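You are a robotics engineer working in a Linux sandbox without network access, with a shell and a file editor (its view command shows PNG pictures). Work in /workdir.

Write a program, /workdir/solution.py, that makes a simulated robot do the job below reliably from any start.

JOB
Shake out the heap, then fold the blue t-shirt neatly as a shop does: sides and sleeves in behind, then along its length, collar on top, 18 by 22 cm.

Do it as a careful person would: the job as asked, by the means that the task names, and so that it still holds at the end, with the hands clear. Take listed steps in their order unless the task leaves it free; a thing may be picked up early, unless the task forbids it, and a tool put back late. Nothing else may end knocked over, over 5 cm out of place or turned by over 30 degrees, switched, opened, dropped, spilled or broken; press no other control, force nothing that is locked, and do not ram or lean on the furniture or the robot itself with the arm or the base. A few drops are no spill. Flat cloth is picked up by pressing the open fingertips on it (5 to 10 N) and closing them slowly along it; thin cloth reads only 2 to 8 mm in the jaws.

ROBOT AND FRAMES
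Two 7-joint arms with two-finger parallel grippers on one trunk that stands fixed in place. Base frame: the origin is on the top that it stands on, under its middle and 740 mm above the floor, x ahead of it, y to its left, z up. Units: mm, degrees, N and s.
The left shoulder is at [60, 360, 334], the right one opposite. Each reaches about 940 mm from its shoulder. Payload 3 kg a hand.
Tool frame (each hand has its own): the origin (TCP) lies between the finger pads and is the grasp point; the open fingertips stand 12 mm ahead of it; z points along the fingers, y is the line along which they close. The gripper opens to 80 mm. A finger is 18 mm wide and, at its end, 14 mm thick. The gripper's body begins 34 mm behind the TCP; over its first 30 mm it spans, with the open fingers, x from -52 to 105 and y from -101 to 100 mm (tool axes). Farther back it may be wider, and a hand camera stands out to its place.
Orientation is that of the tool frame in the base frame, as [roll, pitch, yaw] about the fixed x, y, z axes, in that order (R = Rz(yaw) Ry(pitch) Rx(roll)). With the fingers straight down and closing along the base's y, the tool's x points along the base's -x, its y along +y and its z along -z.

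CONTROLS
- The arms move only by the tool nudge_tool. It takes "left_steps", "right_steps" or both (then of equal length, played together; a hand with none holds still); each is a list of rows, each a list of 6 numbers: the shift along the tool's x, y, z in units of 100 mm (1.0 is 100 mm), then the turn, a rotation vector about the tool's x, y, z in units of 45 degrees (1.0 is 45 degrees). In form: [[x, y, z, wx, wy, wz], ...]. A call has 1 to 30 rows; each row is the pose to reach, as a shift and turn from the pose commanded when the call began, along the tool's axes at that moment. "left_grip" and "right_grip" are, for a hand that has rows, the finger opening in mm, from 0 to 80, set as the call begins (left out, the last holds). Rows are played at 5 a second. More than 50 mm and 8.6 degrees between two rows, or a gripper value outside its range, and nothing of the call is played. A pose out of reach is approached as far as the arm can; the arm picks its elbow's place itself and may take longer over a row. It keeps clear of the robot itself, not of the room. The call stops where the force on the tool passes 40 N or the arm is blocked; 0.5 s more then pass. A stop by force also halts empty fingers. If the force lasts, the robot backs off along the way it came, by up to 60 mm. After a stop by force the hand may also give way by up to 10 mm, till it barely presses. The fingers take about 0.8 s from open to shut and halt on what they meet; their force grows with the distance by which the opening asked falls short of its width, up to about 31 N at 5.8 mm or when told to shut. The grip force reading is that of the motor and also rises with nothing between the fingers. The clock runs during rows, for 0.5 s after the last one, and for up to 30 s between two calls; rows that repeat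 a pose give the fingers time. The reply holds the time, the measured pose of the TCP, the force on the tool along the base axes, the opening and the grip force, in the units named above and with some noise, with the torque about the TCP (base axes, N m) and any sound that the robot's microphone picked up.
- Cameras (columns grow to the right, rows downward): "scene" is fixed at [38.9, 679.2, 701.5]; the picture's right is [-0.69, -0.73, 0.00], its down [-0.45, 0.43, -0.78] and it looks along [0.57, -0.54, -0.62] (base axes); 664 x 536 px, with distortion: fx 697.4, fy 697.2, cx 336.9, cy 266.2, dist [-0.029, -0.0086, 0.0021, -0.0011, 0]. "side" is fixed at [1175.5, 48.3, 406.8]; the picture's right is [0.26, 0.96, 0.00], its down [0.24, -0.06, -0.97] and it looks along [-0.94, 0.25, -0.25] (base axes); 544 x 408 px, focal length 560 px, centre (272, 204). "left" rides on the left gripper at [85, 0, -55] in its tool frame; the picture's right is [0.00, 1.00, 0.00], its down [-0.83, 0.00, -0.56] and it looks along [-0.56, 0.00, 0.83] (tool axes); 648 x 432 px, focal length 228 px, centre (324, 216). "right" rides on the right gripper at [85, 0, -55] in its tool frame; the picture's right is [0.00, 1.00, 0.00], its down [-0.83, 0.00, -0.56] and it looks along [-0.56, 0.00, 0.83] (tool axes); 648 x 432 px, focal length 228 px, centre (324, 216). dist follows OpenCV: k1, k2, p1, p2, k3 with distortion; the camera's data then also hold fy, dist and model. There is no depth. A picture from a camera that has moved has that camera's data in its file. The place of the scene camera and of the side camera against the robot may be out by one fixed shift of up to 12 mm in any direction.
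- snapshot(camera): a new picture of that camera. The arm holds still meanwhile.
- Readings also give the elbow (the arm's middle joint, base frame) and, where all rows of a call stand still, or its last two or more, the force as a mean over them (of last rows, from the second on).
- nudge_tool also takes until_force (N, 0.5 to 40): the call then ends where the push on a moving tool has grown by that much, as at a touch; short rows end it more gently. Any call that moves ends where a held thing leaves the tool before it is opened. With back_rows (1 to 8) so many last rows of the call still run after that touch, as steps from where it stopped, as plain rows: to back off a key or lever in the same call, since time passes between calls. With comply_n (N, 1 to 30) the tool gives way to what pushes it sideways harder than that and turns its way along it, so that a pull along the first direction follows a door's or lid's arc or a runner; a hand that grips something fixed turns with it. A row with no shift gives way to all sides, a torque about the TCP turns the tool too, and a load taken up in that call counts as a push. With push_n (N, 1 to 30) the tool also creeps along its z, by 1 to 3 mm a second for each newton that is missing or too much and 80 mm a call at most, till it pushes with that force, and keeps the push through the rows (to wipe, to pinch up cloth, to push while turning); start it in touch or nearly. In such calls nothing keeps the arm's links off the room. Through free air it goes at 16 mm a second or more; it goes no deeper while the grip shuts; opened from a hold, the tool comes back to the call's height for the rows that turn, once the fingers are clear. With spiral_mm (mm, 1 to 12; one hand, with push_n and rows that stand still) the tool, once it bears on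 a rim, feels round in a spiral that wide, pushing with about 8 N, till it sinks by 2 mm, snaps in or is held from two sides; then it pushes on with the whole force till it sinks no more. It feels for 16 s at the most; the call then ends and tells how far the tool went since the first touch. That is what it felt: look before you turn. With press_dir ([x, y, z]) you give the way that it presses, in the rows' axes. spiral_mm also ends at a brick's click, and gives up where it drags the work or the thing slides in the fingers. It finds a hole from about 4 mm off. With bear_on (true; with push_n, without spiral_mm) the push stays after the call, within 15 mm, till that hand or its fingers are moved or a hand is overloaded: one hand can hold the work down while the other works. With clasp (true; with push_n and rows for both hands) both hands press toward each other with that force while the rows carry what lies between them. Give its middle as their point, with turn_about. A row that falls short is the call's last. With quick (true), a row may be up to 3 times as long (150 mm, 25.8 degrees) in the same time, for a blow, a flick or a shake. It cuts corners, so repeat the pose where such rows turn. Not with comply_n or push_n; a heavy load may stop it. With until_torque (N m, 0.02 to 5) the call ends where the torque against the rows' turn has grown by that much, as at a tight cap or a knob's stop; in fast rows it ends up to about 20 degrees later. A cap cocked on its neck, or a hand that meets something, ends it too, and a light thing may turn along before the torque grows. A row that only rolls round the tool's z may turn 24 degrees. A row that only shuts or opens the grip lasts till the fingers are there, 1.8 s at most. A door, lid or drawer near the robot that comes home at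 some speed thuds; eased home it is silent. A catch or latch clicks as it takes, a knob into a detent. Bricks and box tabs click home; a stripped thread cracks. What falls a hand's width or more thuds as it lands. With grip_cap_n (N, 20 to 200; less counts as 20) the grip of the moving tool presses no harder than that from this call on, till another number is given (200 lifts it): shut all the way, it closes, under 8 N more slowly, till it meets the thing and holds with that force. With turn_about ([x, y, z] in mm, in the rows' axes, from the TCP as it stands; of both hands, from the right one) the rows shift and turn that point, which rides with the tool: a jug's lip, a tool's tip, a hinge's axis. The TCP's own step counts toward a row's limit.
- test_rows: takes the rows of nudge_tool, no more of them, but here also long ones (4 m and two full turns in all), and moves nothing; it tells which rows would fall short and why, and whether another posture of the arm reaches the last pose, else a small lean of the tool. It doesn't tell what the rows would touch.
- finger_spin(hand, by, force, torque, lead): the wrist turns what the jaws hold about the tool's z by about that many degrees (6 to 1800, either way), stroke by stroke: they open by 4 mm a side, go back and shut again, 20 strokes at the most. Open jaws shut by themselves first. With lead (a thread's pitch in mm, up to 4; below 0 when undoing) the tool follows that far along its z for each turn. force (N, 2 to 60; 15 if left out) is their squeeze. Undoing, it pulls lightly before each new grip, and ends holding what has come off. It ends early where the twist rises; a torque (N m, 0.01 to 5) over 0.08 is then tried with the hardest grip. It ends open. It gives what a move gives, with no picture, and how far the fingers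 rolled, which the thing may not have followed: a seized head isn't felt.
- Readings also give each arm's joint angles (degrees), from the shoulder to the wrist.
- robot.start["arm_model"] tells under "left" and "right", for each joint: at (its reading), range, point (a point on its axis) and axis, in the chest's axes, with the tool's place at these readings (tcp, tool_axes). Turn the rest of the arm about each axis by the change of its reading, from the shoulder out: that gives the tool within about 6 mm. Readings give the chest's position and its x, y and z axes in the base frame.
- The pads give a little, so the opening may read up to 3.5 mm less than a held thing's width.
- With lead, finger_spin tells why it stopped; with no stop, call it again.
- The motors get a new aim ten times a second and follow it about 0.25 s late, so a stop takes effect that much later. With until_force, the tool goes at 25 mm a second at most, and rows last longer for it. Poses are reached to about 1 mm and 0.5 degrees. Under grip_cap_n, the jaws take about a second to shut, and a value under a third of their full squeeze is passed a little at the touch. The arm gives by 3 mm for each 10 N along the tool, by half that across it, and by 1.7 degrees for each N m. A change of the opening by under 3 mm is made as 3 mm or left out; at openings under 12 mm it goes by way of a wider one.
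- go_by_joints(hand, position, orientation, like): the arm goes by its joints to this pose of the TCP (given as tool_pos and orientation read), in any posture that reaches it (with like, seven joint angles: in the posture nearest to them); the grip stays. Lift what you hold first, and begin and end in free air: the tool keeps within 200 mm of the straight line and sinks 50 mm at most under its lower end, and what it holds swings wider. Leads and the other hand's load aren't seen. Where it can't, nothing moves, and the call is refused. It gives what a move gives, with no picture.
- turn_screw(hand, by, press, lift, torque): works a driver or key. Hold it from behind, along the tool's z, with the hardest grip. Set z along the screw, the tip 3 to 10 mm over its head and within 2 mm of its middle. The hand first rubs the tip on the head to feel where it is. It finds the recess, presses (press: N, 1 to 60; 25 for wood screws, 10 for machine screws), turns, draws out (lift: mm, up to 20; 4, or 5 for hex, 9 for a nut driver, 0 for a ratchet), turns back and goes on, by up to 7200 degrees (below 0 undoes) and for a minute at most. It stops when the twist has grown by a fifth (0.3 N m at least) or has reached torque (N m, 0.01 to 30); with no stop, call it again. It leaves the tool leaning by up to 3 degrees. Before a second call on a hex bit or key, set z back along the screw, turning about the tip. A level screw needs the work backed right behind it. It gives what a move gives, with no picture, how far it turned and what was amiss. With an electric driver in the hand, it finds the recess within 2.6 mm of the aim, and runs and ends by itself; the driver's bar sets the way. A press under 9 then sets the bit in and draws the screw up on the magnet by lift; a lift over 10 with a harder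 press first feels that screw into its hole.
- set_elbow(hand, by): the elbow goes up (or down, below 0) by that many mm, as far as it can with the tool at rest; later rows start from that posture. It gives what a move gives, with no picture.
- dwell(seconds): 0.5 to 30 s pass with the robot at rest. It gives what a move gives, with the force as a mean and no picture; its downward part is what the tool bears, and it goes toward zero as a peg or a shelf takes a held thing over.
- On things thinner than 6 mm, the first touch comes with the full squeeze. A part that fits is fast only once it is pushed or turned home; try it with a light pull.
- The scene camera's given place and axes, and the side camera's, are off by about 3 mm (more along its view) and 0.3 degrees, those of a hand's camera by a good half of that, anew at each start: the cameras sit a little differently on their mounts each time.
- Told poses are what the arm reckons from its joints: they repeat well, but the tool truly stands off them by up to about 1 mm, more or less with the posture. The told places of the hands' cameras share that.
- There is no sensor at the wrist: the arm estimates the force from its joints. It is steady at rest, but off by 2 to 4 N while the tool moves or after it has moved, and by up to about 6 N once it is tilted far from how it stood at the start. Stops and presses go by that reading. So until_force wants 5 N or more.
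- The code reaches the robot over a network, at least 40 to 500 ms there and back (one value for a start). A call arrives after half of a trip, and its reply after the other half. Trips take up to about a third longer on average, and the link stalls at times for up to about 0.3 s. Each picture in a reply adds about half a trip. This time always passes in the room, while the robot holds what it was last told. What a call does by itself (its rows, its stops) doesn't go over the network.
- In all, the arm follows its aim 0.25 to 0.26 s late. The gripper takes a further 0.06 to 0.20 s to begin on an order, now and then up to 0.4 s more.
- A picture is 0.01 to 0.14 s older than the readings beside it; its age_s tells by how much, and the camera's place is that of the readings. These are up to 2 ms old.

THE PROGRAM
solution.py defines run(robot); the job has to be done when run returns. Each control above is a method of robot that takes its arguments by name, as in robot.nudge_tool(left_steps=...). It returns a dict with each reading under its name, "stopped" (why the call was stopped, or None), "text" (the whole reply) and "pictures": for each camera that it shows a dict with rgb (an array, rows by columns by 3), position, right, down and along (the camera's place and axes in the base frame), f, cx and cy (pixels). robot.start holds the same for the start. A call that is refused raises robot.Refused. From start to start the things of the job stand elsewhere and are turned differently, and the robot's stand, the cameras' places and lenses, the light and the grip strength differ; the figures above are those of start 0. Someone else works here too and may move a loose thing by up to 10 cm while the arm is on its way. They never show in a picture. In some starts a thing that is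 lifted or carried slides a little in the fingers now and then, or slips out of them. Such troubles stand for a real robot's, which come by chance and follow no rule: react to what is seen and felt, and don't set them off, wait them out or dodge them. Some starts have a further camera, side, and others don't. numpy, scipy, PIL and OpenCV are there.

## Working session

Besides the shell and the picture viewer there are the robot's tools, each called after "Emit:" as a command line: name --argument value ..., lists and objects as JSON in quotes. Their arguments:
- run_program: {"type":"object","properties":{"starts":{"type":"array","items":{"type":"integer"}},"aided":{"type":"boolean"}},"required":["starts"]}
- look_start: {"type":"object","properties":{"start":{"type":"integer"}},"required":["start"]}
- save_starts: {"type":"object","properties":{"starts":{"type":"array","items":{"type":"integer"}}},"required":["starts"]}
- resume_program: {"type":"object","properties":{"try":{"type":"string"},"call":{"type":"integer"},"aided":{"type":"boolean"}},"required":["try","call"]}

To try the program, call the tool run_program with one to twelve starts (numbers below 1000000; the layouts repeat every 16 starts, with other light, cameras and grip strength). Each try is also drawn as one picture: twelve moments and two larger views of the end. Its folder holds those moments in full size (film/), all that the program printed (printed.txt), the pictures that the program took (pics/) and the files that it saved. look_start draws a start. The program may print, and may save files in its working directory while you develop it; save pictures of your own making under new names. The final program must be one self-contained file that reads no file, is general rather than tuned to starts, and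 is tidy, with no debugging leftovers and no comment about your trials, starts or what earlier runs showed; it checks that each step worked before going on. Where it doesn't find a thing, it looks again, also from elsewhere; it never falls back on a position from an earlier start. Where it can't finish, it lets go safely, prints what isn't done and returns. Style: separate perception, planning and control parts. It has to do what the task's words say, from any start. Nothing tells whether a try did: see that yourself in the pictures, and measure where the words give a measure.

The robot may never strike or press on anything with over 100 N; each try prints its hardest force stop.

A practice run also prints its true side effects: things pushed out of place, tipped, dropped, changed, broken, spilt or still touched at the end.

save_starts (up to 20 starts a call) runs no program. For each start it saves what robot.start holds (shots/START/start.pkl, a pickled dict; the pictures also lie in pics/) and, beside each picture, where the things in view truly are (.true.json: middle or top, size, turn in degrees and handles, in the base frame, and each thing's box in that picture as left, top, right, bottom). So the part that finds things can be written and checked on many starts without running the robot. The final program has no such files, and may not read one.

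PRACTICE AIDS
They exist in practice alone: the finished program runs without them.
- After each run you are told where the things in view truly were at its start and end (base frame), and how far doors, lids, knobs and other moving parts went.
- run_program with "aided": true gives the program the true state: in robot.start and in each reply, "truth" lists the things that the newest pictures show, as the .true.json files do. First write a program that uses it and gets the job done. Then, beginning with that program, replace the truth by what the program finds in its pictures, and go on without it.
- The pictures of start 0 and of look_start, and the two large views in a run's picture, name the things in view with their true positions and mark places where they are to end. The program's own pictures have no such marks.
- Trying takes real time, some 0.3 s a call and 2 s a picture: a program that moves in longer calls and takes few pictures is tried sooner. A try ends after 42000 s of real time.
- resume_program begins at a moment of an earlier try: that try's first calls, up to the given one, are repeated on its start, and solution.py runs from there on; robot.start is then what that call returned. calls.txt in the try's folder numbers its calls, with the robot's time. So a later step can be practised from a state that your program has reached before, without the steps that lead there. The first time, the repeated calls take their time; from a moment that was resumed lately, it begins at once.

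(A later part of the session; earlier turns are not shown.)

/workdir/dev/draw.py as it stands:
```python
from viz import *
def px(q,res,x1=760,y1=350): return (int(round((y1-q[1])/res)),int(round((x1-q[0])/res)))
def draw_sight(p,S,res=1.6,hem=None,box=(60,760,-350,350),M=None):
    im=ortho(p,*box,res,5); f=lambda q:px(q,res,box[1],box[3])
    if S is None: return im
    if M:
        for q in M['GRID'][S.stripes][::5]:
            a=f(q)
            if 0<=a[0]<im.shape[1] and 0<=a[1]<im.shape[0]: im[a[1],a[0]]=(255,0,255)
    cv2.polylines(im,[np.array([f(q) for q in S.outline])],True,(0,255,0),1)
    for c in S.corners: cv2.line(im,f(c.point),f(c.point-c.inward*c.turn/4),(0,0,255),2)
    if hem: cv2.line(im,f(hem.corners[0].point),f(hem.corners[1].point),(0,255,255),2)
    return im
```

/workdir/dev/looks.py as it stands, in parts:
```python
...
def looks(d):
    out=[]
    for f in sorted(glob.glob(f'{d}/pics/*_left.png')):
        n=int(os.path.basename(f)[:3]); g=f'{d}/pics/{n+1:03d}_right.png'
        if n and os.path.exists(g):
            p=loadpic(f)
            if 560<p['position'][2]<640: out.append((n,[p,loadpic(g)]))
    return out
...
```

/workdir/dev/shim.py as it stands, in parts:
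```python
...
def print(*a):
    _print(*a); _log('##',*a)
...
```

```bash
cd /workdir/dev; cat p5_ctl.py
```

```text
# ---------------------------------------------------------------- control

RAISE = np.array([0.0, 0.0, 1.0, 0.0, 0.0, 0.0])
PINCH_OPENING, RELEASE_OPENING, LOOSE_OPENING, WIPE_OPENING = 40, 32, 16, 60
PRESS = 8.0  # newtons on the open fingertips
TAUT = 5.5  # newtons of pull in stretched cloth
ROWS_PER_CALL = 22  # these turn a hand by less than half a turn


class Setback(Exception):
    """A step went wrong; the hands let go and the next look tells how to go on."""


def width_of(stance):
    return norm(stance[0, :2] - stance[1, :2])


def with_width(path, width):
    """The same stances with the hands this far apart."""
    path = np.array(path)
    middle = path[..., :2].mean(-2, keepdims=True)
    path[..., :2] = middle + unit(path[..., :2] - middle) * width / 2
    return path


def turn_vectors(matrices):
    """Rotation vectors for a series of turns from rest; they run on past half a turn."""
    quats = np.vstack([[0, 0, 0, 1], Rotation.from_matrix(matrices).as_quat()])
    quats = quats[1:] * np.where(dot(quats[1:], quats[:-1]) < 0, -1, 1).cumprod()[:, None]
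    return unit(quats[:, :3]) * np.degrees(2 * np.arctan2(norm(quats[:, :3]), quats[:, 3]))[:, None]


class Arms:
    def __init__(self, robot):
        self.robot = robot
        self.readings = robot.start

    def stance(self):
        poses = []
        for hand in BOTH:
            point = np.array(self.readings[NAME[hand] + "_tool_pos"], float)
            axes = Rotation.from_euler("xyz", self.readings[NAME[hand] + "_orientation"], degrees=True).as_matrix()
            roll, pitch, yaw = Rotation.from_matrix(axes @ FINGERS_DOWN).as_euler("xyz", degrees=True)
            poses.append([*point, unwound(hand, point, yaw), -pitch, roll])
        return np.array(poses)

    def opening(self, hand):
        return self.readings[NAME[hand] + "_finger_gap"]

    def hold(self, hands):
        """Is there cloth between the shut fingers of all these hands?"""
        return all(1.0 < self.opening(hand) < LOOSE_OPENING - 2 for hand in hands)

    def picture(self, hand):
        return self.robot.snapshot(camera=NAME[hand])["pictures"][NAME[hand]]

    def steps(self, rows, hands):
        """Stances as the robot takes them: shifts and turns along the tools' present axes."""
        now, rows, steps = self.stance(), np.array(rows), {}
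        for hand in hands:
            axes = tool_axes(now[hand])
            shifts = (rows[:, hand, :3] - now[hand, :3]) @ axes / 100
            turns = turn_vectors(axes.T @ tool_axes(rows[:, hand])) / 45
            steps[NAME[hand] + "_steps"] = np.hstack([shifts, turns]).tolist()
        return steps

    def first_short(self, path):
        """Ask the robot which of these stances the arms would first fall short of, if any; nothing moves."""
        legs = [divide(leg, 1000.0, 80.0) for leg in zip([self.stance(), *path], path)]
        rows = np.concatenate(legs)[:30]
        strides = np.diff([self.stance(), *rows], axis=0)
        allowed = (norm(strides[..., :3]).max(1).cumsum() < 3900) & (norm(strides[..., 3:]).max(1).cumsum() < 700)
        short = re.findall(r"fall short: row (\d+)", self.robot.test_rows(**self.steps(rows[allowed], BOTH))["text"])
        return np.searchsorted(np.cumsum([len(leg) for leg in legs]), min(map(int, short))) if short else None

    def rehearse(self, plans, tries=20):
        """The first of these plans that the arms can get to, follow and come away from; or None."""
        for plan in islice(plans, tries):
            core = [plan.path[1] - 14 * RAISE, *plan.path[2:]]
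            ways, backs = routes(self.stance(), plan.path[0])[:4], routes(plan.path[-1], PARKED)[:4]
            while ways and backs:
                short = self.first_short([*ways[0], *core, *backs[0]])
                if short is None:
                    return plan
                if 0 <= short - len(ways[0]) < len(core):
                    break
                (ways if short < len(ways[0]) else backs).pop(0)
        return None

    def nudge(self, rows, hands, opening=None, **options):
        """Play stances in one call; returns why it was stopped, or None."""
        if opening is not None:
            options.update({NAME[hand] + "_grip": opening for hand in hands})
        self.readings = self.robot.nudge_tool(**self.steps(rows, hands), **options)
        return self.readings["stopped"]

    def move(self, path, hands=BOTH, step=44.0, opening=None):
        """Go through these stances. A row that falls short ends its call; a few such rows are passed over."""
        rows, misses = list(path), 0
        while rows:
            rows = list(divide([self.stance(), *rows], step))
            part = np.array(rows[:ROWS_PER_CALL])
            stopped = self.nudge(part, hands, opening)
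            if stopped and "blocked" not in stopped:
                raise Setback(stopped)
            off = (part - self.stance())[:, list(hands)]
            errors = np.maximum(norm(off[..., :3]), np.abs(wrap(off[..., 3:])).max(-1)).max(1)
            reached = len(part) - 1 if errors[-1] < 12 else errors.argmin()
            misses += errors[-1] >= 12
            if misses > 5 or errors[reached] > 30:
                raise Setback("an arm fell short of its aim")
            rows = rows[reached + 1:]

    def raise_elbows(self):
        """The elbows wander as the arms work; the plans count on them being up."""
        for hand in BOTH:
            sag = posture(hand, self.stance()[hand])[0][1, 2] - self.readings[NAME[hand] + "_elbow"][2]
            if sag > 10:
                with suppress(self.robot.Refused):
                    self.readings = self.robot.set_elbow(hand=NAME[hand], by=float(sag))

    def park_by_joints(self):
        for hand in (0, 1, 0):
            try:
                self.readings = self.robot.go_by_joints(
                    hand=NAME[hand], position=PARKED[hand, :3].tolist(), orientation=[180.0, 0.0, 180.0],
                    like=list(self.robot.start[NAME[hand] + "_joint angles"]))
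            except self.robot.Refused:
                continue

    def travel(self, goal, opening=None):
        """Take the empty hands to a stance; arms that find no way there are parked first."""
        for _ in range(3):
            way = next((way for way in routes(self.stance(), goal) if self.first_short(way) is None), None)
            if way is not None:
                with suppress(Setback):
                    return self.move(way, opening=opening)
            self.park_by_joints()
        raise Setback("the arms find no way")

    def pictures_from(self, stance):
        self.travel(stance)
        self.raise_elbows()
        return [self.picture(hand) for hand in BOTH]

    def pinch(self, stance, inward):
        """Press the open fingertips on the cloth and close them; a hand that misses tries farther in."""
        stance, hands = stance.copy(), list(inward)
        for _ in range(4):
            self.move([stance + height * RAISE for height in (30, 15, 0)], hands, opening=PINCH_OPENING)
            self.nudge([self.stance()] * 4, hands, push_n=PRESS)
            self.nudge([self.stance()], hands, opening=0, push_n=PRESS)
            if any(self.opening(hand) > 7 for hand in hands):
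                self.nudge([self.stance() + 4 * RAISE] * 3, hands, opening=0)
            hands = [hand for hand in hands if not self.hold([hand])]
            if not hands:
                return
            for hand in hands:
                stance[hand, :2] += 7 * inward[hand]
        raise Setback("the fingers caught no cloth")

    def carry(self, path, hands, step=44.0):
        """Move with the cloth; if one hand loses it, the other still takes it to the path's end."""
        try:
            self.move(path, hands, step)
        except Setback:
            if self.hold(hands):
                raise
            nearest = norm((path - self.stance())[:, hands, :3]).sum(1).argmin()
            self.move(path[min(nearest + 1, len(path) - 1):], hands, step)

    def stretch(self, goal):
        """Draw the hands apart to this stance, or till the cloth between them is nearly taut."""
        if width_of(goal) < width_of(self.stance()) + 10:
            self.carry(goal[None], BOTH)
        elif self.nudge(divide([self.stance(), goal], 20.0), BOTH, until_force=TAUT):
            self.carry(with_width([self.stance()], width_of(self.stance()) - 25), BOTH)

    def shake(self):
        stance = self.stance()
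        self.nudge([stance - depth * RAISE for depth in (105, 0, 105, 0, 70, 70, 70, 70)], BOTH, quick=True)

    def release(self, hands, opening=RELEASE_OPENING):
        """Open the fingers; tells whether they held the cloth till then."""
        held = self.hold(hands)
        self.nudge([self.stance()], hands, opening=opening)
        return held

    def let_go(self):
        """From any state: set down what is held, open the fingers and rise clear of the table."""
        shut = [hand for hand in BOTH if self.opening(hand) < RELEASE_OPENING - 5]
        if shut:
            self.shift_to_height(np.minimum(self.stance()[:, 2], 60))
            self.release(shut)
        self.shift_to_height(np.maximum(self.stance()[:, 2], HOVER))

    def shift_to_height(self, heights):
        """Straight up or down if the arms can, else with a step toward the middle or away from the shoulders."""
        stance = self.stance()
        if np.abs(stance[:, 2] - heights).max() < 10:
            return
        shifts = [0.0, 100 * unit(MIDDLE - stance[:, :2].mean(0)), 70 * unit((stance[:, :3] - SHOULDERS)[:, :2])]
        goals = [np.column_stack([stance[:, :2] + shift, heights, stance[:, 3:]]) for shift in shifts]
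        with suppress(Setback):
            self.move([next((goal for goal in goals if self.first_short([goal]) is None), goals[0])])
```

```bash
cd /workdir/dev; cat p6_job.py; cat shim.py; cat res.py
```

```text
# ---------------------------------------------------------------- the job

SEARCH_SPOTS = np.array([[400, 0], [400, 290], [400, -290], [280, 0], [500, 0]], float)
ROUNDS, OPENING_STEPS = 4, 14


class Unfinished(Exception):
    """The job cannot be taken any further."""


class Job:
    def __init__(self, arms):
        self.arms = arms
        self.spot = MIDDLE  # where the shirt is expected
        self.doubted = None  # the last sight that a close view did not bear out
        self.flat_places = self.half_open_places = None
        self.place = None  # where the shirt was last laid

    def do(self):
        self.survey()
        faults = []
        for _ in range(ROUNDS):
            try:
                shape = self.open_out()
                shape = self.fold_sides(shape)
                faults = self.fold_length(shape)
            except Setback as setback:
                faults = [str(setback)]
                self.arms.let_go()
            if not faults:
                return
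            print("Not right yet:", ", ".join(faults))
        raise Unfinished(", ".join(faults))

    def survey(self):
        for x in (430, 370, 490):
            pictures = self.arms.pictures_from(survey_stance(x))
            table, sight = find_table(pictures), find_shirt(pictures)
            if sight:
                self.spot = sight.centre
            if table:
                self.flat_places = find_places(table, FLAT_SHIRT, fold_plans)
                self.half_open_places = find_places(table, HALF_OPEN_SHIRT, regrip_plans)
            if self.flat_places and self.half_open_places:
                return
        raise Unfinished("no room to spread the shirt was found on the table")

    def look(self, height=5.0):
        """Find the shirt and see it from straight above."""
        spots = [self.spot, *SEARCH_SPOTS]
        for _ in range(8):
            stance = look_stance(spots.pop(0))
            sight = find_shirt(self.arms.pictures_from(stance), height)
            if sight:
                self.spot = sight.centre
                if norm(look_stance(sight.centre) - stance).max() < 65:
                    return sight
                spots.insert(0, sight.centre)
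            if not spots:
                break
        raise Unfinished("the shirt was not found")

    def check_unmoved(self, plan, sight):
        """From just over the pinches; skipped if two looks in a row found the shirt in the same place."""
        doubted, self.doubted = self.doubted, None
        if doubted and same_place(doubted, sight):
            return
        if not all(still_there(self.arms.picture(hand), sight, plan.path[1, hand, :2]) for hand in plan.inward):
            self.doubted = sight
            raise Setback("the shirt may have been moved")

    def handle(self, plan, sight, work):
        """Pinch as planned, do the work, which ends with the release, and rise. Tells whether it went well."""
        hands = list(plan.inward)
        try:
            self.arms.travel(plan.path[0], PINCH_OPENING)
            self.check_unmoved(plan, sight)
            self.arms.pinch(plan.path[1], plan.inward)
            if not work(plan.path[2:-1], hands):
                raise Setback("the cloth slipped out of the fingers")
            self.arms.move([self.arms.stance() * (1 - RAISE) + plan.path[-1] * RAISE], hands)
            return True
        except Setback as setback:
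            print("Setback:", setback)
            self.arms.let_go()
            return False

    def carry_over(self, plan, sight):
        def work(path, hands):
            self.arms.carry(path, hands, step=25.0)
            return self.arms.release(hands)

        return self.handle(plan, sight, work)

    def carry_over_and_wipe(self, plan, sight):
        """The end that was pinched stands up in a curl; the opening fingers push it over, flat."""
        def work(path, hands):
            self.arms.carry(path[:-1], hands, step=25.0)
            held = self.arms.release(hands, LOOSE_OPENING)
            self.arms.move(path[-1:], hands, step=12.0, opening=WIPE_OPENING)
            return held

        return self.handle(plan, sight, work)

    def shake_and_lay(self, plan, sight):
        def work(path, hands):
            self.arms.carry(path[:RISE], hands)
            if self.arms.hold(hands):
                self.arms.stretch(path[RISE])
                self.arms.shake()
            self.place, self.spot = plan.place, plan.place.centre
            self.arms.carry(with_width(path[RISE + 1:], width_of(self.arms.stance())), hands)
            return self.arms.release(hands)

        return self.handle(plan, sight, work)

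    def can_fold_at(self, place):
        if place.usable is None:
            place.usable = all(self.arms.rehearse(plans, 5) for plans in list(fold_plans(place.frame, 3))[::-1])
        return place.usable

    def choose_hem_lay(self, hem):
        """Lay the shirt where the arms can make all three folds, or else wherever it fits."""
        plans = plan_hem_lay(hem, self.flat_places)
        if not any(self.can_fold_at(place) for place in self.flat_places):
            return self.arms.rehearse(plans)
        return self.arms.rehearse((plan for plan in plans if self.can_fold_at(plan.place)), 20)

    def open_out(self):
        """Shake the shirt out until it lies flat on its front."""
        shaken, hem_lays, drags, last_held = False, 0, 0, None
        for _ in range(OPENING_STEPS):
            sight = self.look()
            hem = find_hem(sight)
            if hem and shaken:
                shape = Shape(sight, hem.frame.along)
                faults = flat_faults(shape)
                if not faults:
                    return shape
                print("Not flat yet:", ", ".join(faults))
            plan = self.choose_hem_lay(hem) if hem and hem_lays < 2 else None
            if plan:
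                print("Shaking the shirt out by its hem")
                shaken = self.shake_and_lay(plan, sight)
                hem_lays += shaken
                last_held = plan.path[-1, :, :2]
                continue
            shaken, hem_lays = False, 0
            for corners in corner_pairs(sight, last_held)[:6]:
                plan = self.arms.rehearse(plan_spread(corners, self.half_open_places))
                if plan:
                    print("Shaking the heap out by two corners")
                    if self.shake_and_lay(plan, sight):
                        drags, last_held = 0, self.arms.stance()[:, :2]
                    break
                plan = self.arms.rehearse(plan_drag(corners)) if drags < 2 else None
                if plan:
                    print("Drawing a corner within reach of both hands")
                    drags += self.carry_over(plan, sight)
                    break
            else:
                plan = self.arms.rehearse(plan_drag(sight.rim()))
                if not plan:
                    raise Unfinished("the shirt is out of reach")
                print("Drawing the heap apart")
                self.carry_over(plan, sight)
        raise Unfinished("the shirt could not be laid flat")

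    def choose_fold(self, plans):
        """A fold that the arms can make; a place that allows none is not used again."""
        plan = self.arms.rehearse(plans, 70)
        if not plan:
            self.place.usable = False
            raise Setback("the fold is out of reach")
        return plan

    def fold_side(self, shape, side):
        """Fold one side and its sleeve in, then tuck in whatever still stands out."""
        guide = (-side, shape.edges(-side))
        for attempt in range(5):
            tracks = side_tracks(shape, side)
            if not tracks:
                return shape
            if attempt == 4:
                break
            print("Folding a side in" if attempt == 0 else "Tucking the side in")
            self.carry_over(self.choose_fold(plan_side(tracks)), shape.sight)
            shape = Shape(self.look(), shape.frame.along, guide)
            if abs(shape.length - SHIRT_LENGTH) > 35 or np.abs(shape.edges(-side) - guide[1]).max() > 20:
                raise Setback("the shirt is out of shape")
        raise Setback("a side does not stay folded")

    def fold_sides(self, shape):
        shape = self.fold_side(shape, 1)
        shape = Shape(shape.sight, shape.frame.along, (1, FOLDED_WIDTH / 2))
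        return self.fold_side(shape, -1)

    def fold_length(self, shape):
        """Fold the collar end over the hem; returns what is wrong with the package."""
        for _ in range(3):
            print("Folding the collar end over")
            shape = Shape(shape.sight, shape.frame.along)
            plan = self.choose_fold(plan_length(shape))
            self.spot = shape.frame.to_base([FOLDED_LENGTH / 2, 0])
            self.carry_over_and_wipe(plan, shape.sight)
            shape = Shape(self.look(height=15.0), shape.frame.along)
            if shape.length < SHIRT_LENGTH - 35:
                break
        print("The folded shirt measures %.0f by %.0f mm" % package_size(shape))
        return package_faults(shape)


def run(robot):
    arms = Arms(robot)
    try:
        Job(arms).do()
        print("The shirt is folded")
    except (Unfinished, Setback, robot.Refused) as reason:
        print("The shirt is not folded as asked:", reason)
    finally:
        arms.let_go()


import time as _time, os as _os, re as _re, pickle as _pk
_run = run
def _log(*a):
    with open('log.txt','a') as f: _print(*a,file=f)
_print = print
def print(*a):
    _print(*a); _log('##',*a)
class _Spy:
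    def __init__(s,robot): s.r=robot; s.start=robot.start; s.Refused=robot.Refused; s.n=0; s.rec=[]; s.tests=[]; s.T={}
    def __getattr__(s,name):
        def call(**k):
            try: r=getattr(s.r,name)(**k)
            except s.Refused as e:
                _log('REFUSED',name,e); raise
            s.n+=1; s.rec.append((name,k,{a:v for a,v in r.items() if a!='pictures'}))
            if name=='test_rows':
                m=_re.search(r'^(\w)\w+ hand.*?\(row (\d+): ([^;(]*)',r['text'])
                s.tests.append('ok' if not m else m.group(1)+m.group(2)+':'+m.group(3).replace('the arm would meet the ','').replace(' at its end ','').replace(' ','_')[:14]); return r
            if s.tests: _log('   tests',*s.tests); s.tests=[]
            I=lambda v: '' if v is None else str(np.round(v).astype(int).tolist()).replace(' ','')
            T=s.T=(r.get('truth') or [s.T])[0]
            if name=='snapshot': return r
            opt={a:(len(v) if a.endswith('steps') else v) for a,v in k.items()}
            opt=' '.join(f"{a.replace('left_','l').replace('right_','r').replace('steps','')}={v}" for a,v in opt.items())
            a=Arms(s); a.readings=r; S=a.stance()
            st=[f"{h[0].upper()}{I(S[i])} F{I(r[h+'_ft_force'])} g{r[h+'_finger_gap']}" for i,h in enumerate(NAME)]
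            extra=' '.join(f'{a}: {v}' for a,v in r.items() if 'short' in a)
            _log(s.n,f"t{r.get('clock')} w{round(_time.time()%100000)}",opt,*st,'STOP '+r['stopped'] if r.get('stopped') else '',extra,'|',I(T.get('own_corners')),I(T.get('neck')),T.get('lies_open'),T.get('top_z'))
            return r
        return call
START=int((_re.findall(r'start(\d+)',_os.getcwd()) or [0])[-1])
ROUNDS, OPENING_STEPS = 1, 6
def run(robot):
    spy=_Spy(robot)
    try: _run(spy)
    finally:
        _log('END',spy.T); _pk.dump(spy.rec,open('rec.pkl','wb'))


def run(robot):
    spy=_Spy(robot); arms=Arms(spy); job=Job(arms)
    T=robot.start['truth'][0]; hem=np.mean(T['own_corners'][:2],0)[:2]; neck=np.array(T['neck'][:2]); job.spot=(hem+neck)/2
    job.place=Place(None,None,0)
    _nudge=arms.nudge
    def nudge(rows,hands,opening=None,**o):
        r=_nudge(rows,hands,opening,**o)
        if arms.stance()[:,2].max()<70 and opening in SNAP: [arms.picture(h) for h in BOTH]
        return r
    arms.nudge=nudge
    try:
        shape=Shape(job.look(),unit(neck-hem))
        if T['lies_open']>0.75: shape=job.fold_sides(shape)
        print(job.fold_length(shape))
    finally:
        _log('END',spy.T); _pk.dump(spy.rec,open('rec.pkl','wb'))
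SNAP=(0,16,60)
```

```bash
cd /workdir; ls; ls tries 2>/dev/null | tail -20; cat dev/fin.py dev/snaps.py dev/strips.py dev/looks.py; cat dev/build.sh
```

```text
dev
pics
runs
shots
solution.py
start0
v
import sys
from looks import *
ims=[]
for a in sys.argv[2:]:
    s,n=a.split(':'); L=dict(looks(f'../runs/{sys.argv[1]}_start{s}')); n=int(n) if n else max(L); P=L[n]
    S=find_shirt(P,15); c=S.centre; h=150
    for p in P: ims.append(label(ortho(p,c[0]-h,c[0]+h,c[1]-h,c[1]+h,0.8,20),f'{s}:{n}'))
cv2.imwrite('../v/a.png',grid(ims,4))
"""python snaps.py dir... : close hand pictures + final ortho"""
import sys
from looks import *
ims=[]
for d in sys.argv[1:]:
    d='../runs/'+d; L=looks(d); n0=L[-2][0] if len(L)>1 else 0
    fs=[f for f in sorted(glob.glob(d+'/pics/*_left.png')+glob.glob(d+'/pics/*_right.png')) if int(os.path.basename(f)[:3])>n0]
    close=[f for f in fs if loadpic(f)['position'][2]<140][-6:]
    for f in close: ims.append(label(cv2.imread(f)[30:405,137:512].copy(),os.path.basename(f)))
    P=L[-1][1]; S=find_shirt(P,15); c=S.centre; h=150
    for p in P: ims.append(label(ortho(p,c[0]-h,c[0]+h,c[1]-h,c[1]+h,0.8,20),d[-11:]))
cv2.imwrite('../v/a.png',grid(ims,4))
"""python strips.py RUN start:pic ... : outline in shirt axes"""
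import sys
from looks import *
ims=[]
res=1.25
for a in sys.argv[2:]:
    s,n=a.split(':'); L=dict(looks(f'../runs/{sys.argv[1]}_start{s}')); ks=sorted(L); n=int(n); n=ks[n] if n<0 else n; P=L[n]
    S=find_shirt(P,5); d=S.outline-S.centre; ax=np.linalg.svd(d,full_matrices=False)[2][0]
    if S.area>110000:
        h=find_hem(S); ax=h.frame.along if h else ax
    else:
        def plain(ax):
            sh=Shape(S,ax); return sh.striped(np.arange(30,110,4),np.arange(-80,81,4))-sh.striped(np.arange(sh.length-110,sh.length-30,4),np.arange(-80,81,4))
        if plain(ax)<plain(-ax): ax=-ax
    sh=Shape(S,ax)
    U,V=np.meshgrid(np.arange(470,-25,-res),np.arange(230,-230,-res),indexing='ij')
    q=sh.frame.to_base(np.stack([U,V],-1)); u,v=project(P[0],np.dstack([q,np.full(U.shape,5.)]))
    im=cv2.remap(P[0]['rgb'],u.astype('f4'),v.astype('f4'),cv2.INTER_LINEAR)[:,:,::-1].copy()
    for vv in (-90,90): cv2.line(im,(int((230-vv)/res),0),(int((230-vv)/res),im.shape[0]),(0,0,255),1)
    for uu in (0,435): cv2.line(im,(0,int((470-uu)/res)),(im.shape[1],int((470-uu)/res)),(0,0,255),1)
    cv2.polylines(im,[np.round(np.stack([(230-sh.points[:,1])/res,(470-sh.points[:,0])/res],-1)).astype(np.int32)],True,(0,255,0),1)
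    ims.append(label(im,f'{s}:{n}'))
cv2.imwrite('../v/a.png',grid(ims,4))
"""python looks.py RUN starts res ncols [maxn] : ortho views of the look pictures"""
import sys
from draw import *
exec(open('/tmp/all.py').read())
def looks(d):
    out=[]
    for f in sorted(glob.glob(f'{d}/pics/*_left.png')):
        n=int(os.path.basename(f)[:3]); g=f'{d}/pics/{n+1:03d}_right.png'
        if n and os.path.exists(g):
            p=loadpic(f)
            if 560<p['position'][2]<640: out.append((n,[p,loadpic(g)]))
    return out
if __name__=='__main__':
    run=sys.argv[1]; res=float(sys.argv[3]); nc=int(sys.argv[4]); sl=eval('np.s_['+(sys.argv[5] if len(sys.argv)>5 else ':')+']'); half=float(sys.argv[6]) if len(sys.argv)>6 else 290
    ims=[]
    for s in sys.argv[2].split(','):
        for n,P in looks(f'../runs/{run}_start{s}')[sl]:
            S=find_shirt(P); c=S.centre if S else MIDDLE
            ims.append(label(draw_sight(P[0],S,res,find_hem(S) if S else None,(c[0]-half,c[0]+half,c[1]-half,c[1]+half)),f'{s}:{n}'))
    cv2.imwrite('../v/a.png',grid(ims,nc))
cd /workdir/dev; cat p1_head.py p2_perc.py p3_arm.py p4_plan.py p5_ctl.py p6_job.py > /tmp/all.py
```

```bash
cd /workdir/dev; sh build.sh; python snaps.py 011_start67 012_start64; ls ../runs; ls ../runs/012_start64 ../runs/012_start64/film; cat ../runs/012_start64/log.txt | cut -c1-260
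```

```text
002_start1
003_start1
004_start11
004_start12
004_start13
004_start14
004_start15
004_start2
004_start3
004_start5
004_start6
004_start7
004_start8
004_start9
005_start11
005_start13
005_start14
005_start15
005_start3
005_start9
006_start11
006_start14
006_start2
006_start3
006_start6
006_start9
007_start11
007_start19
007_start27
007_start3
007_start35
007_start43
008_start50
008_start51
008_start56
008_start57
008_start58
008_start61
009_start12
009_start13
009_start2
009_start3
009_start8
009_start9
010_start64
010_start66
010_start67
010_start72
010_start73
010_start77
011_start67
012_start64
../runs/012_start64:
calls.txt
film
film.png
log.txt
pics
printed.txt
rec.pkl
solution.py

../runs/012_start64/film:
00_0s.png
01_14s.png
02_31s.png
03_42s.png
04_57s.png
05_78s.png
06_89s.png
07_112s.png
08_131s.png
09_150s.png
10_179s.png
11_193s.png
   tests ok
2 t161.7 w67050 l=1 r=1 L[455,119,520,0,-18,0] F[-1,1,2] g32.3 R[455,-181,519,0,-18,0] F[-2,0,1] g32.3   | [[256,-188,11],[229,-132,18],[465,45,7],[538,0,21]] [567,97,2] 0.52 36.0
## Folding the collar end over
   tests ok ok
7 t166.4 w67063 l=11 r=11 lgrip=40 rgrip=40 L[497,153,151,-49,12,0] F[1,0,1] g40.3 R[598,37,150,-49,-24,0] F[-1,0,-1] g40.3   | [[256,-188,11],[229,-132,18],[465,45,7],[538,0,21]] [567,97,2] 0.52 36.0
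10 t169.1 w67076 l=5 r=5 lgrip=40 rgrip=40 L[498,152,27,-49,12,0] F[1,1,-1] g40.3 R[598,37,26,-49,-24,0] F[-2,-1,-1] g40.3   | [[256,-188,11],[229,-132,18],[465,45,7],[538,0,21]] [567,97,2] 0.52 36.0
11 t170.6 w67103 l=4 r=4 push_n=8.0 L[500,150,17,-49,12,0] F[0,1,3] g40.3 R[596,41,18,-49,-24,0] F[-2,-2,7] g40.3   | [[256,-188,11],[229,-132,18],[465,45,7],[539,2,21]] [567,97,2] 0.52 36.0
12 t173.0 w67145 l=1 r=1 push_n=8.0 lgrip=0 rgrip=0 L[500,150,16,-49,12,0] F[-1,0,8] g3.8 R[595,42,18,-49,-24,0] F[-4,-2,10] g3.2   | [[268,-181,11],[242,-125,18],[477,55,7],[551,13,22]] [572,96,3] 0.5 36.0
15 t179.0 w67251 l=22 r=22 L[220,-74,65,-49,0,0] F[4,-2,0] g3.8 R[330,-204,59,-49,-33,0] F[-5,3,-1] g2.9   | [[270,-181,12],[250,-132,12],[279,-103,11],[399,-161,1]] [290,-142,48] 0.24 69.0
16 t180.0 w67282 l=1 r=1 L[213,-78,43,-49,0,0] F[4,-4,2] g3.8 R[328,-210,42,-49,-36,0] F[-5,2,-1] g2.9   | [[270,-181,12],[250,-135,6],[279,-104,13],[399,-161,1]] [285,-146,28] 0.24 47.0
17 t181.8 w67340 l=1 r=1 lgrip=16 rgrip=16 L[213,-78,43,-49,0,0] F[2,-1,0] g15.7 R[328,-210,42,-49,-36,0] F[-2,-2,-2] g16.0   | [[268,-175,11],[255,-139,9],[283,-107,13],[398,-162,1]] [288,-145,36] 0.24 50.0
20 t184.6 w67395 l=6 r=6 lgrip=60 rgrip=60 L[159,-124,40,-49,0,0] F[0,0,0] g59.8 R[275,-256,41,-49,-36,0] F[-2,-1,-2] g60.5   | [[269,-175,10],[255,-139,8],[282,-107,14],[399,-162,1]] [237,-183,2] 0.27 38.0
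23 t186.8 w67426 l=3 r=3 L[159,-124,150,-49,0,0] F[1,0,1] g59.8 R[274,-256,150,-49,-36,0] F[-1,-2,-5] g60.5   | [[269,-175,10],[255,-139,8],[282,-107,14],[399,-162,1]] [237,-183,2] 0.27 38.0
   tests ok
25 t191.9 w67437 l=20 r=20 L[374,49,521,0,-18,0] F[0,0,0] g59.8 R[374,-247,520,0,-18,0] F[-2,0,-2] g60.5   | [[269,-175,10],[255,-139,8],[282,-107,14],[399,-162,1]] [237,-183,2] 0.27 38.0
## The folded shirt measures 195 by 226 mm
## []
END {'name': 'blue t-shirt', 'centre': [317.0, -107.0, 14.0], 'corners': [[179.0, -116.0, 10.0], [282.0, -239.0, 27.0], [446.0, -101.0, 14.0], [336.0, 18.0, 23.0]], 'top_z': 38.0, 'own_corners': [[269.0, -175.0, 10.0], [255.0, -139.0, 8.0], [282.0, -107.0, 14.
```

View /workdir/v/a.png

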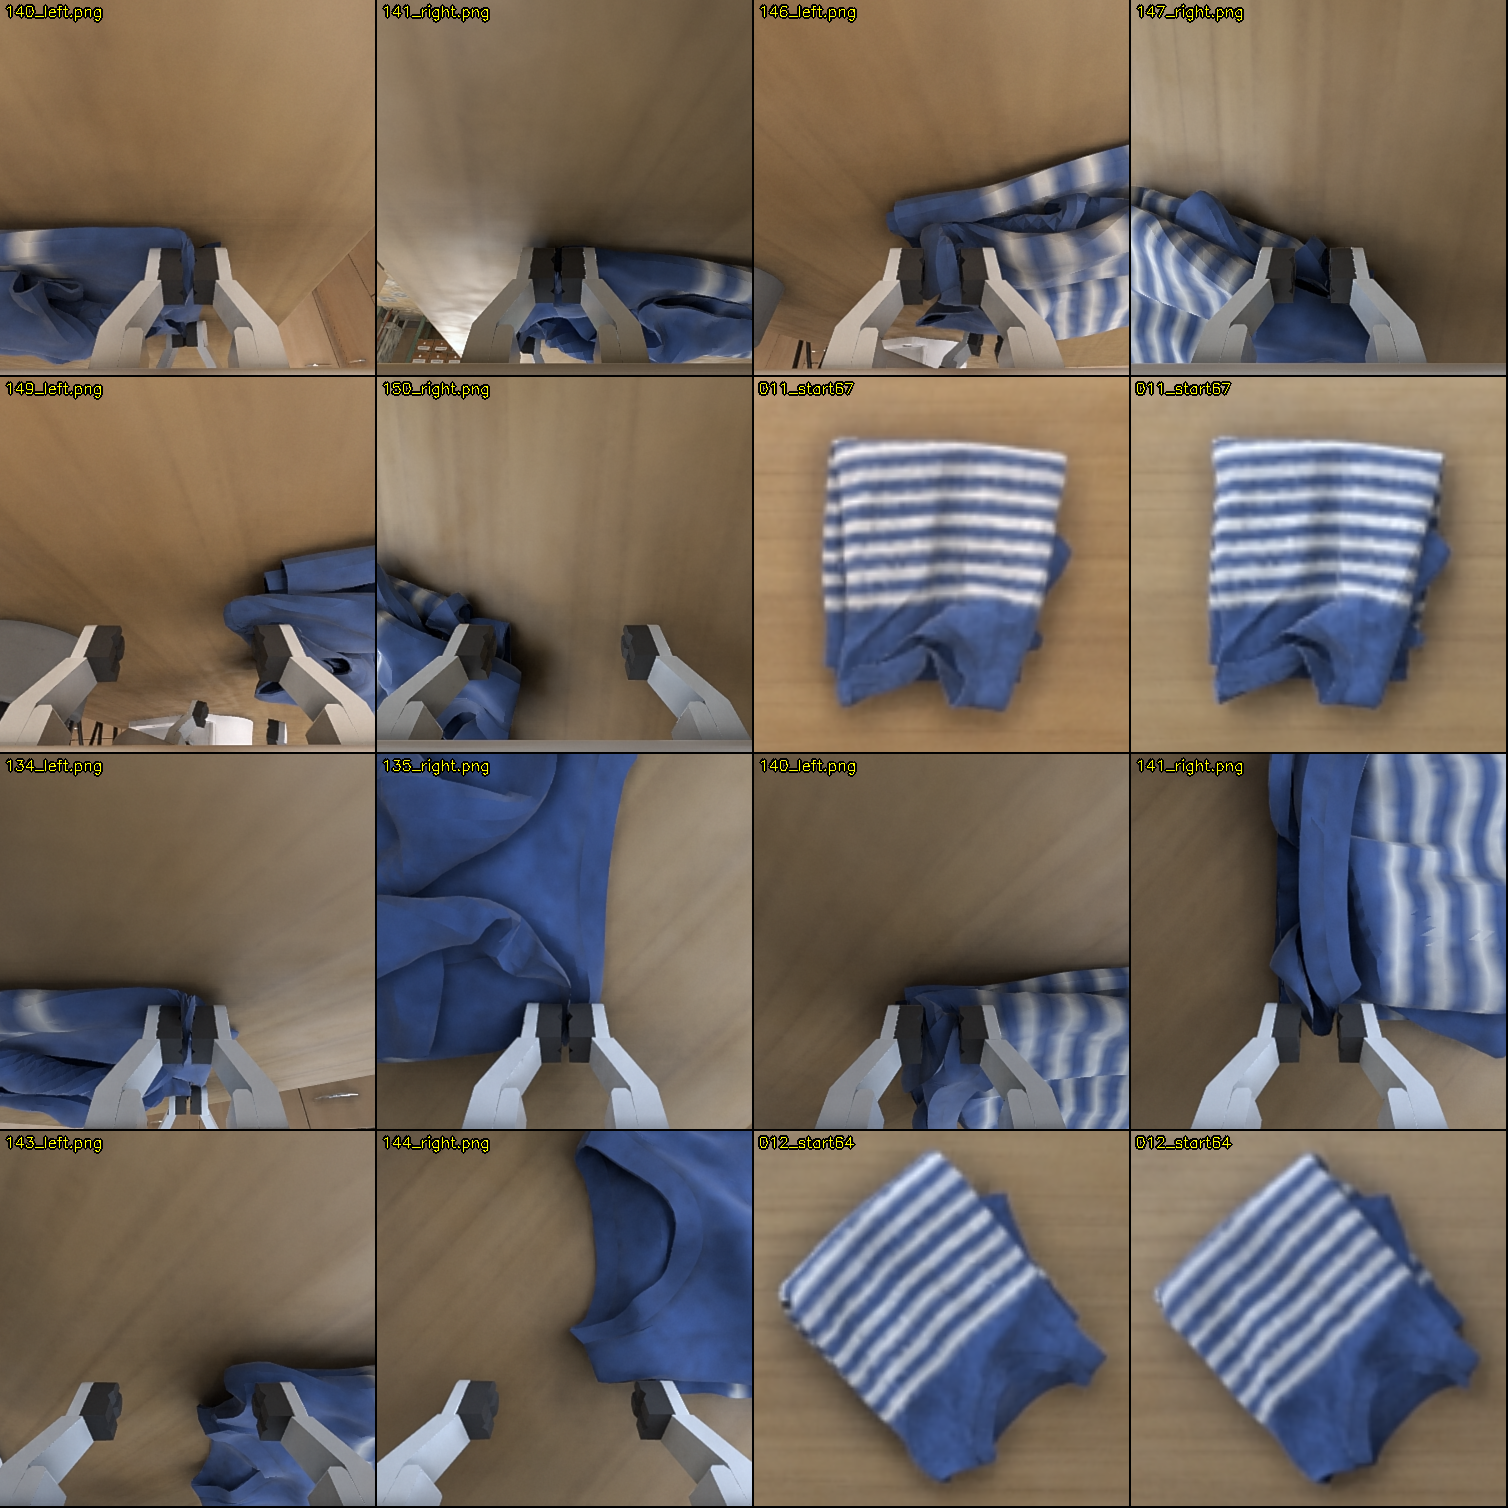

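```bash
cd /workdir/dev; python - <<'E'
from looks import *
for s in (64,66,67,73,77):
    print(s,[n for n,_ in looks(f'../runs/010_start{s}')])
E
python strips.py 010 64:-4 64:-3 64:-2 67:-4 67:-3 67:-2 77:-4 77:-3 77:-2 66:-4 66:-3 66:-2; tail -1 ../runs/012_start64/log.txt;  tail -1 ../runs/011_start67/log.txt; for s in 64 66 67 77; do tail -1 ../runs/010_start$s/log.txt; done
```

```text
64 [8, 35, 82, 101, 120, 140]
66 [8, 32, 70, 89, 108, 138, 142, 165]
67 [8, 32, 73, 95, 113, 136]
73 [8, 33, 74, 93, 111]
77 [8, 33, 71, 90, 109, 138]
END {'name': 'blue t-shirt', 'centre': [317.0, -107.0, 14.0], 'corners': [[179.0, -116.0, 10.0], [282.0, -239.0, 27.0], [446.0, -101.0, 14.0], [336.0, 18.0, 23.0]], 'top_z': 38.0, 'own_corners': [[269.0, -175.0, 10.0], [255.0, -139.0, 8.0], [282.0, -107.0, 14.0], [399.0, -162.0, 1.0]], 'lies_open': 0.27, 'neck': [237.0, -183.0, 2.0]}
END {'name': 'blue t-shirt', 'centre': [276.0, -43.0, 15.0], 'corners': [[161.0, -90.0, 27.0], [366.0, -143.0, 17.0], [377.0, 43.0, 15.0], [166.0, 38.0, 21.0]], 'top_z': 43.0, 'own_corners': [[207.0, -107.0, 22.0], [199.0, -1.0, 10.0], [269.0, 17.0, 19.0], [278.0, -141.0, 9.0]], 'lies_open': 0.26, 'neck': [214.0, -24.0, 33.0]}
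END {'name': 'blue t-shirt', 'centre': [326.0, -95.0, 15.0], 'corners': [[195.0, -109.0, 35.0], [311.0, -222.0, 8.0], [452.0, -96.0, 21.0], [335.0, 28.0, 19.0]], 'top_z': 47.0, 'own_corners': [[268.0, -174.0, 11.0], [251.0, -131.0, 11.0], [303.0, -88.0, 11.0], [401.0, -141.0, 6.0]], 'lies_open': 0.26, 'neck': [252.0, -171.0, 10.0]}
END {'name': 'blue t-shirt', 'centre': [431.0, 190.0, 15.0], 'corners': [[306.0, 204.0, 12.0], [417.0, 64.0, 13.0], [561.0, 189.0, 2.0], [466.0, 312.0, 2.0]], 'top_z': 49.0, 'own_corners': [[473.0, 268.0, 19.0], [520.0, 236.0, 14.0], [459.0, 172.0, 13.0], [386.0, 244.0, 18.0]], 'lies_open': 0.24, 'neck': [473.0, 229.0, 38.0]}
END {'name': 'blue t-shirt', 'centre': [279.0, -49.0, 15.0], 'corners': [[172.0, -113.0, 12.0], [369.0, -144.0, 14.0], [378.0, 43.0, 12.0], [185.0, 40.0, 2.0]], 'top_z': 43.0, 'own_corners': [[211.0, -117.0, 17.0], [195.0, -13.0, 10.0], [277.0, 8.0, 19.0], [298.0, -145.0, 12.0]], 'lies_open': 0.26, 'neck': [172.0, -42.0, 19.0]}
END {'name': 'blue t-shirt', 'centre': [296.0, 112.0, 16.0], 'corners': [[169.0, 147.0, 2.0], [237.0, -2.0, 24.0], [409.0, 67.0, 13.0], [314.0, 244.0, 10.0]], 'top_z': 46.0, 'own_corners': [[186.0, 172.0, 13.0], [306.0, 211.0, 11.0], [387.0, 147.0, 16.0], [256.0, 59.0, 16.0]], 'lies_open': 0.27, 'neck': [276.0, 210.0, 31.0]}
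```

View /workdir/v/a.png

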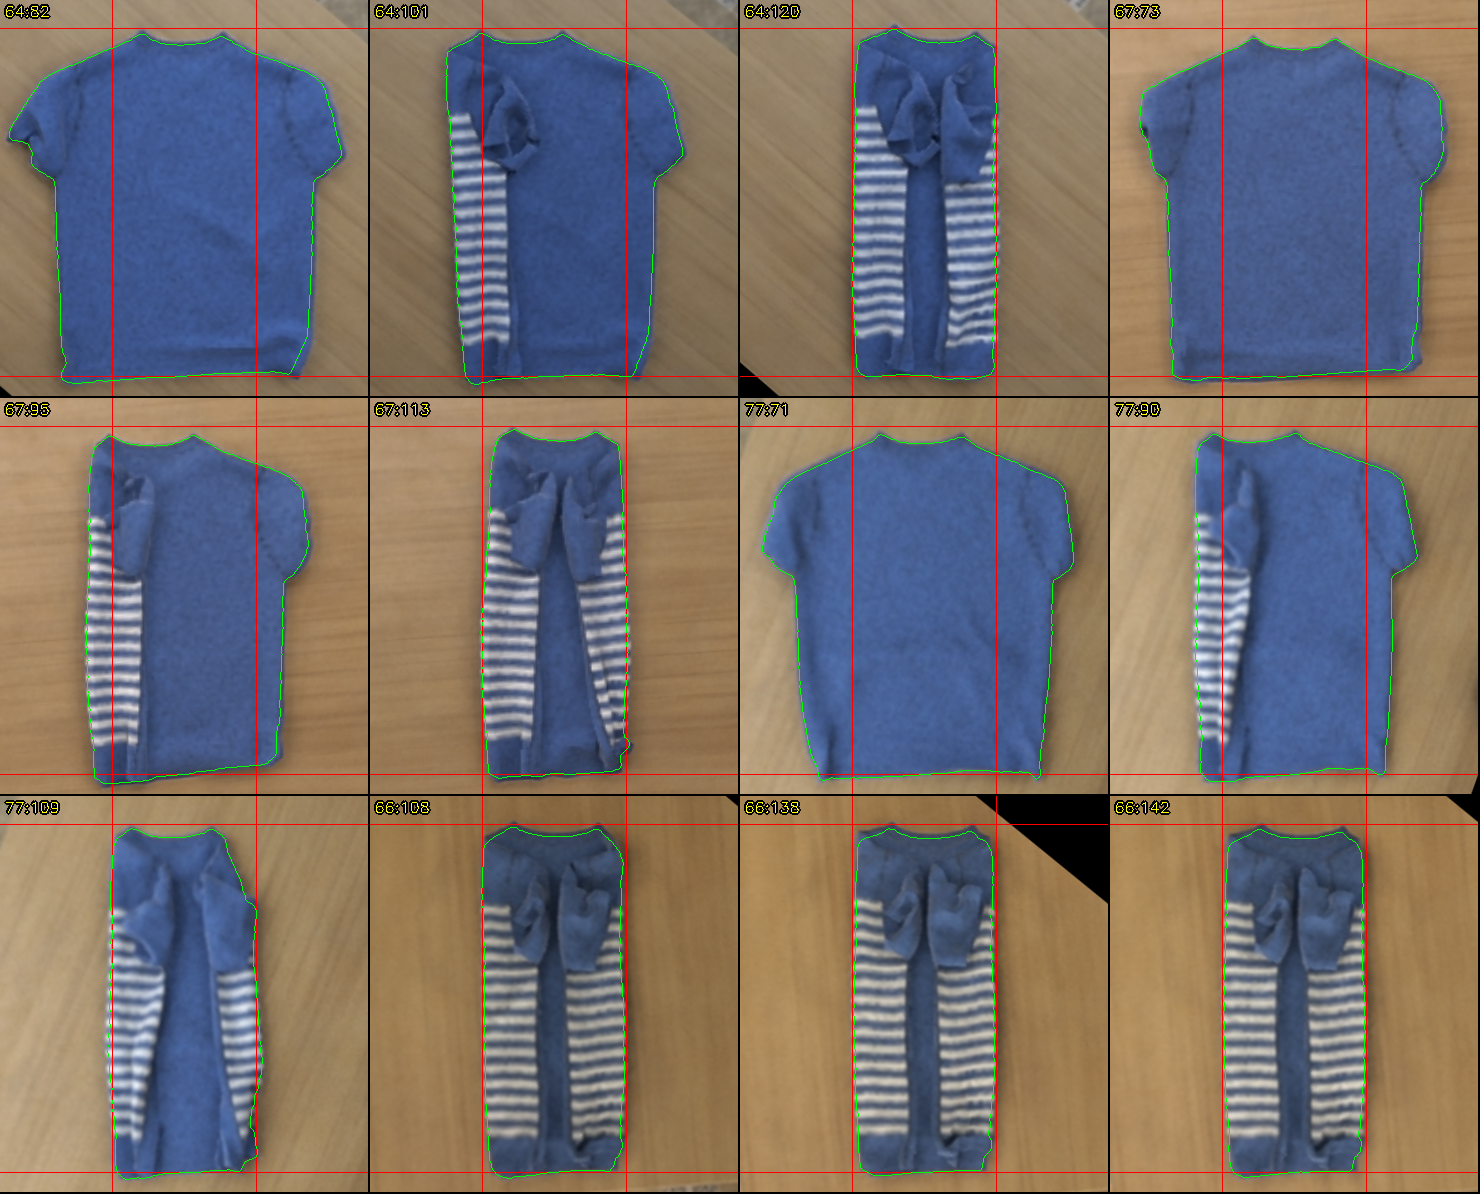

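```bash
cd /workdir/runs; grep -h -B1 -A1 "STOP" 008*/log.txt 010*/log.txt 011*/log.txt 012*/log.txt | grep -v until_force | cut -d'|' -f1 | cut -c1-230 | grep -B1 -A1 "STOP" | head -70
```

```text
67 tNone w36319 camera=right  
68 t160.1 w36322 l=5 lgrip=40 r=5 rgrip=40 L[507, 227, 150] F[0, 0, 0] g39.8 R[148, 219, 151] F[-1, -2, 0] g39.9 STOP stopped in row 1 (left hand): the arm was blocked (arm near the other  
## Setback: stopped in row 1 (left hand): the arm was blocked (arm near the other arm); the commanded pose is now the measured one
--
89 t207.4 w36555 push_n=8.0 l=1 lgrip=0 r=1 rgrip=0 L[508, 229, 20] F[2, 0, 7] g4.4 R[142, 222, 17] F[1, -3, 8] g3.2  
90 t208.7 w36584 l=21 r=21 L[508, 229, 63] F[2, 0, -2] g4.3 R[143, 220, 60] F[0, -2, 0] g3.2 STOP stopped in row 3 (right hand): the arm was blocked (arm near the robot 
## Setback: stopped in row 3 (right hand): the arm was blocked (arm near the robot's body); the commanded pose is now the measured one
--
37 t81.6 w35827 l=5 lgrip=40 r=5 rgrip=40 L[260, 79, 27] F[-3, -2, -1] g39.8 R[350, -170, 27] F[-1, 0, 0] g39.8  
38 t83.4 w35854 push_n=8.0 l=4 r=4 L[259, 79, 16] F[0, -1, -2] g39.8 R[349, -171, 18] F[1, 1, 1] g39.8 STOP stopped in row 4 (left hand): the arm was blocked (forearm on the robo 
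39 t84.3 w35869 push_n=8.0 l=1 lgrip=0 r=1 rgrip=0 L[258, 79, 16] F[-1, -1, 0] g9.0 R[350, -170, 17] F[0, 2, 0] g9.5 STOP stopped in row 1 (left hand): the arm was blocked (forearm on the robo 
40 t88.5 w35927 l=18 r=18 L[553, 203, 561] F[1, -2, -2] g4.5 R[654, -42, 560] F[-1, 2, 1] g2.8  
--
200 t399.7 w40027 push_n=8.0 l=4 r=4 L[253, 121, 16] F[0, -1, -1] g40.0 R[284, -148, 23] F[-1, 1, 3] g40.0  
201 t403.8 w40124 push_n=8.0 l=1 lgrip=0 r=1 rgrip=0 L[253, 120, 16] F[0, 1, 1] g4.5 R[282, -148, 17] F[0, 1, 4] g3.1 STOP stopped in row 1 (left hand): the force on the tool passed its limit a 
202 t408.0 w40204 l=18 r=18 L[552, 206, 558] F[-2, -2, -2] g4.5 R[655, -46, 560] F[0, 1, 1] g3.1  
--
11 t32.3 w34926 push_n=8.0 l=4 r=4 L[347, 320, 22] F[-1, -2, 0] g39.9 R[466, 137, 17] F[2, 1, 2] g39.9  
12 t35.8 w35053 push_n=8.0 l=1 lgrip=0 r=1 rgrip=0 L[347, 322, 16] F[-1, -4, 16] g2.7 R[466, 138, 15] F[2, 1, 0] g3.4 STOP stopped in row 1 (left hand): the force on the tool passed its limit a 
13 t40.5 w35182 l=16 r=16 L[264, 109, 470] F[0, 0, 0] g2.7 R[265, -107, 470] F[0, 2, -1] g3.4  
--
16 t21.5 w56077 l=4 r=4 push_n=8.0 L[324,94,18,-119,0,0] F[1,1,1] g40.0 R[340,-122,16,95,0,0] F[-1,-3,0] g40.0   
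17 t24.0 w56141 l=1 r=1 push_n=8.0 lgrip=0 rgrip=0 L[325,94,15,-119,0,0] F[0,0,1] g4.2 R[340,-121,15,95,1,0] F[0,-1,1] g3.8 STOP stopped in row 1 (right hand): the force on the tool passed its limit at 54 N (the readings are from 
18 t28.2 w56253 l=14 r=14 L[356,220,469,-134,0,0] F[0,0,0] g3.8 R[206,63,468,46,0,0] F[-1,0,-1] g3.8   
--
85 t140.2 w57550 l=4 r=4 push_n=8.0 L[187,172,18,-93,-24,0] F[1,1,1] g39.9 R[137,-164,18,86,-24,0] F[-1,2,0] g40.1   
86 t142.2 w57586 l=1 r=1 push_n=8.0 lgrip=0 rgrip=0 L[187,172,17,-93,-24,0] F[0,1,7] g3.0 R[138,-165,18,86,-24,0] F[1,2,0] g2.5 STOP stopped in row 1 (right hand): the force on the tool passed its limit at 58 N (the readings are f
87 t146.5 w57665 l=14 r=14 L[259,165,28,-93,-24,0] F[0,0,0] g2.9 R[255,-169,27,87,-24,0] F[1,3,-1] g2.5   
--
16 t31.9 w56113 l=4 r=4 push_n=8.0 L[349,322,19,-88,-24,0] F[2,-1,1] g39.9 R[464,140,15,124,12,0] F[-1,1,4] g39.9   
17 t34.5 w56189 l=1 r=1 push_n=8.0 lgrip=0 rgrip=0 L[349,324,17,-88,-24,0] F[2,-1,5] g2.4 R[465,141,15,124,12,-1] F[-1,1,0] g3.6 STOP stopped in row 1 (left hand): the force on the tool passed its limit at 47 N (the readings are f
18 t39.1 w56310 l=16 r=16 L[264,110,470,-90,0,0] F[-2,-1,0] g2.4 R[266,-108,469,90,0,0] F[0,1,0] g3.6   
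```

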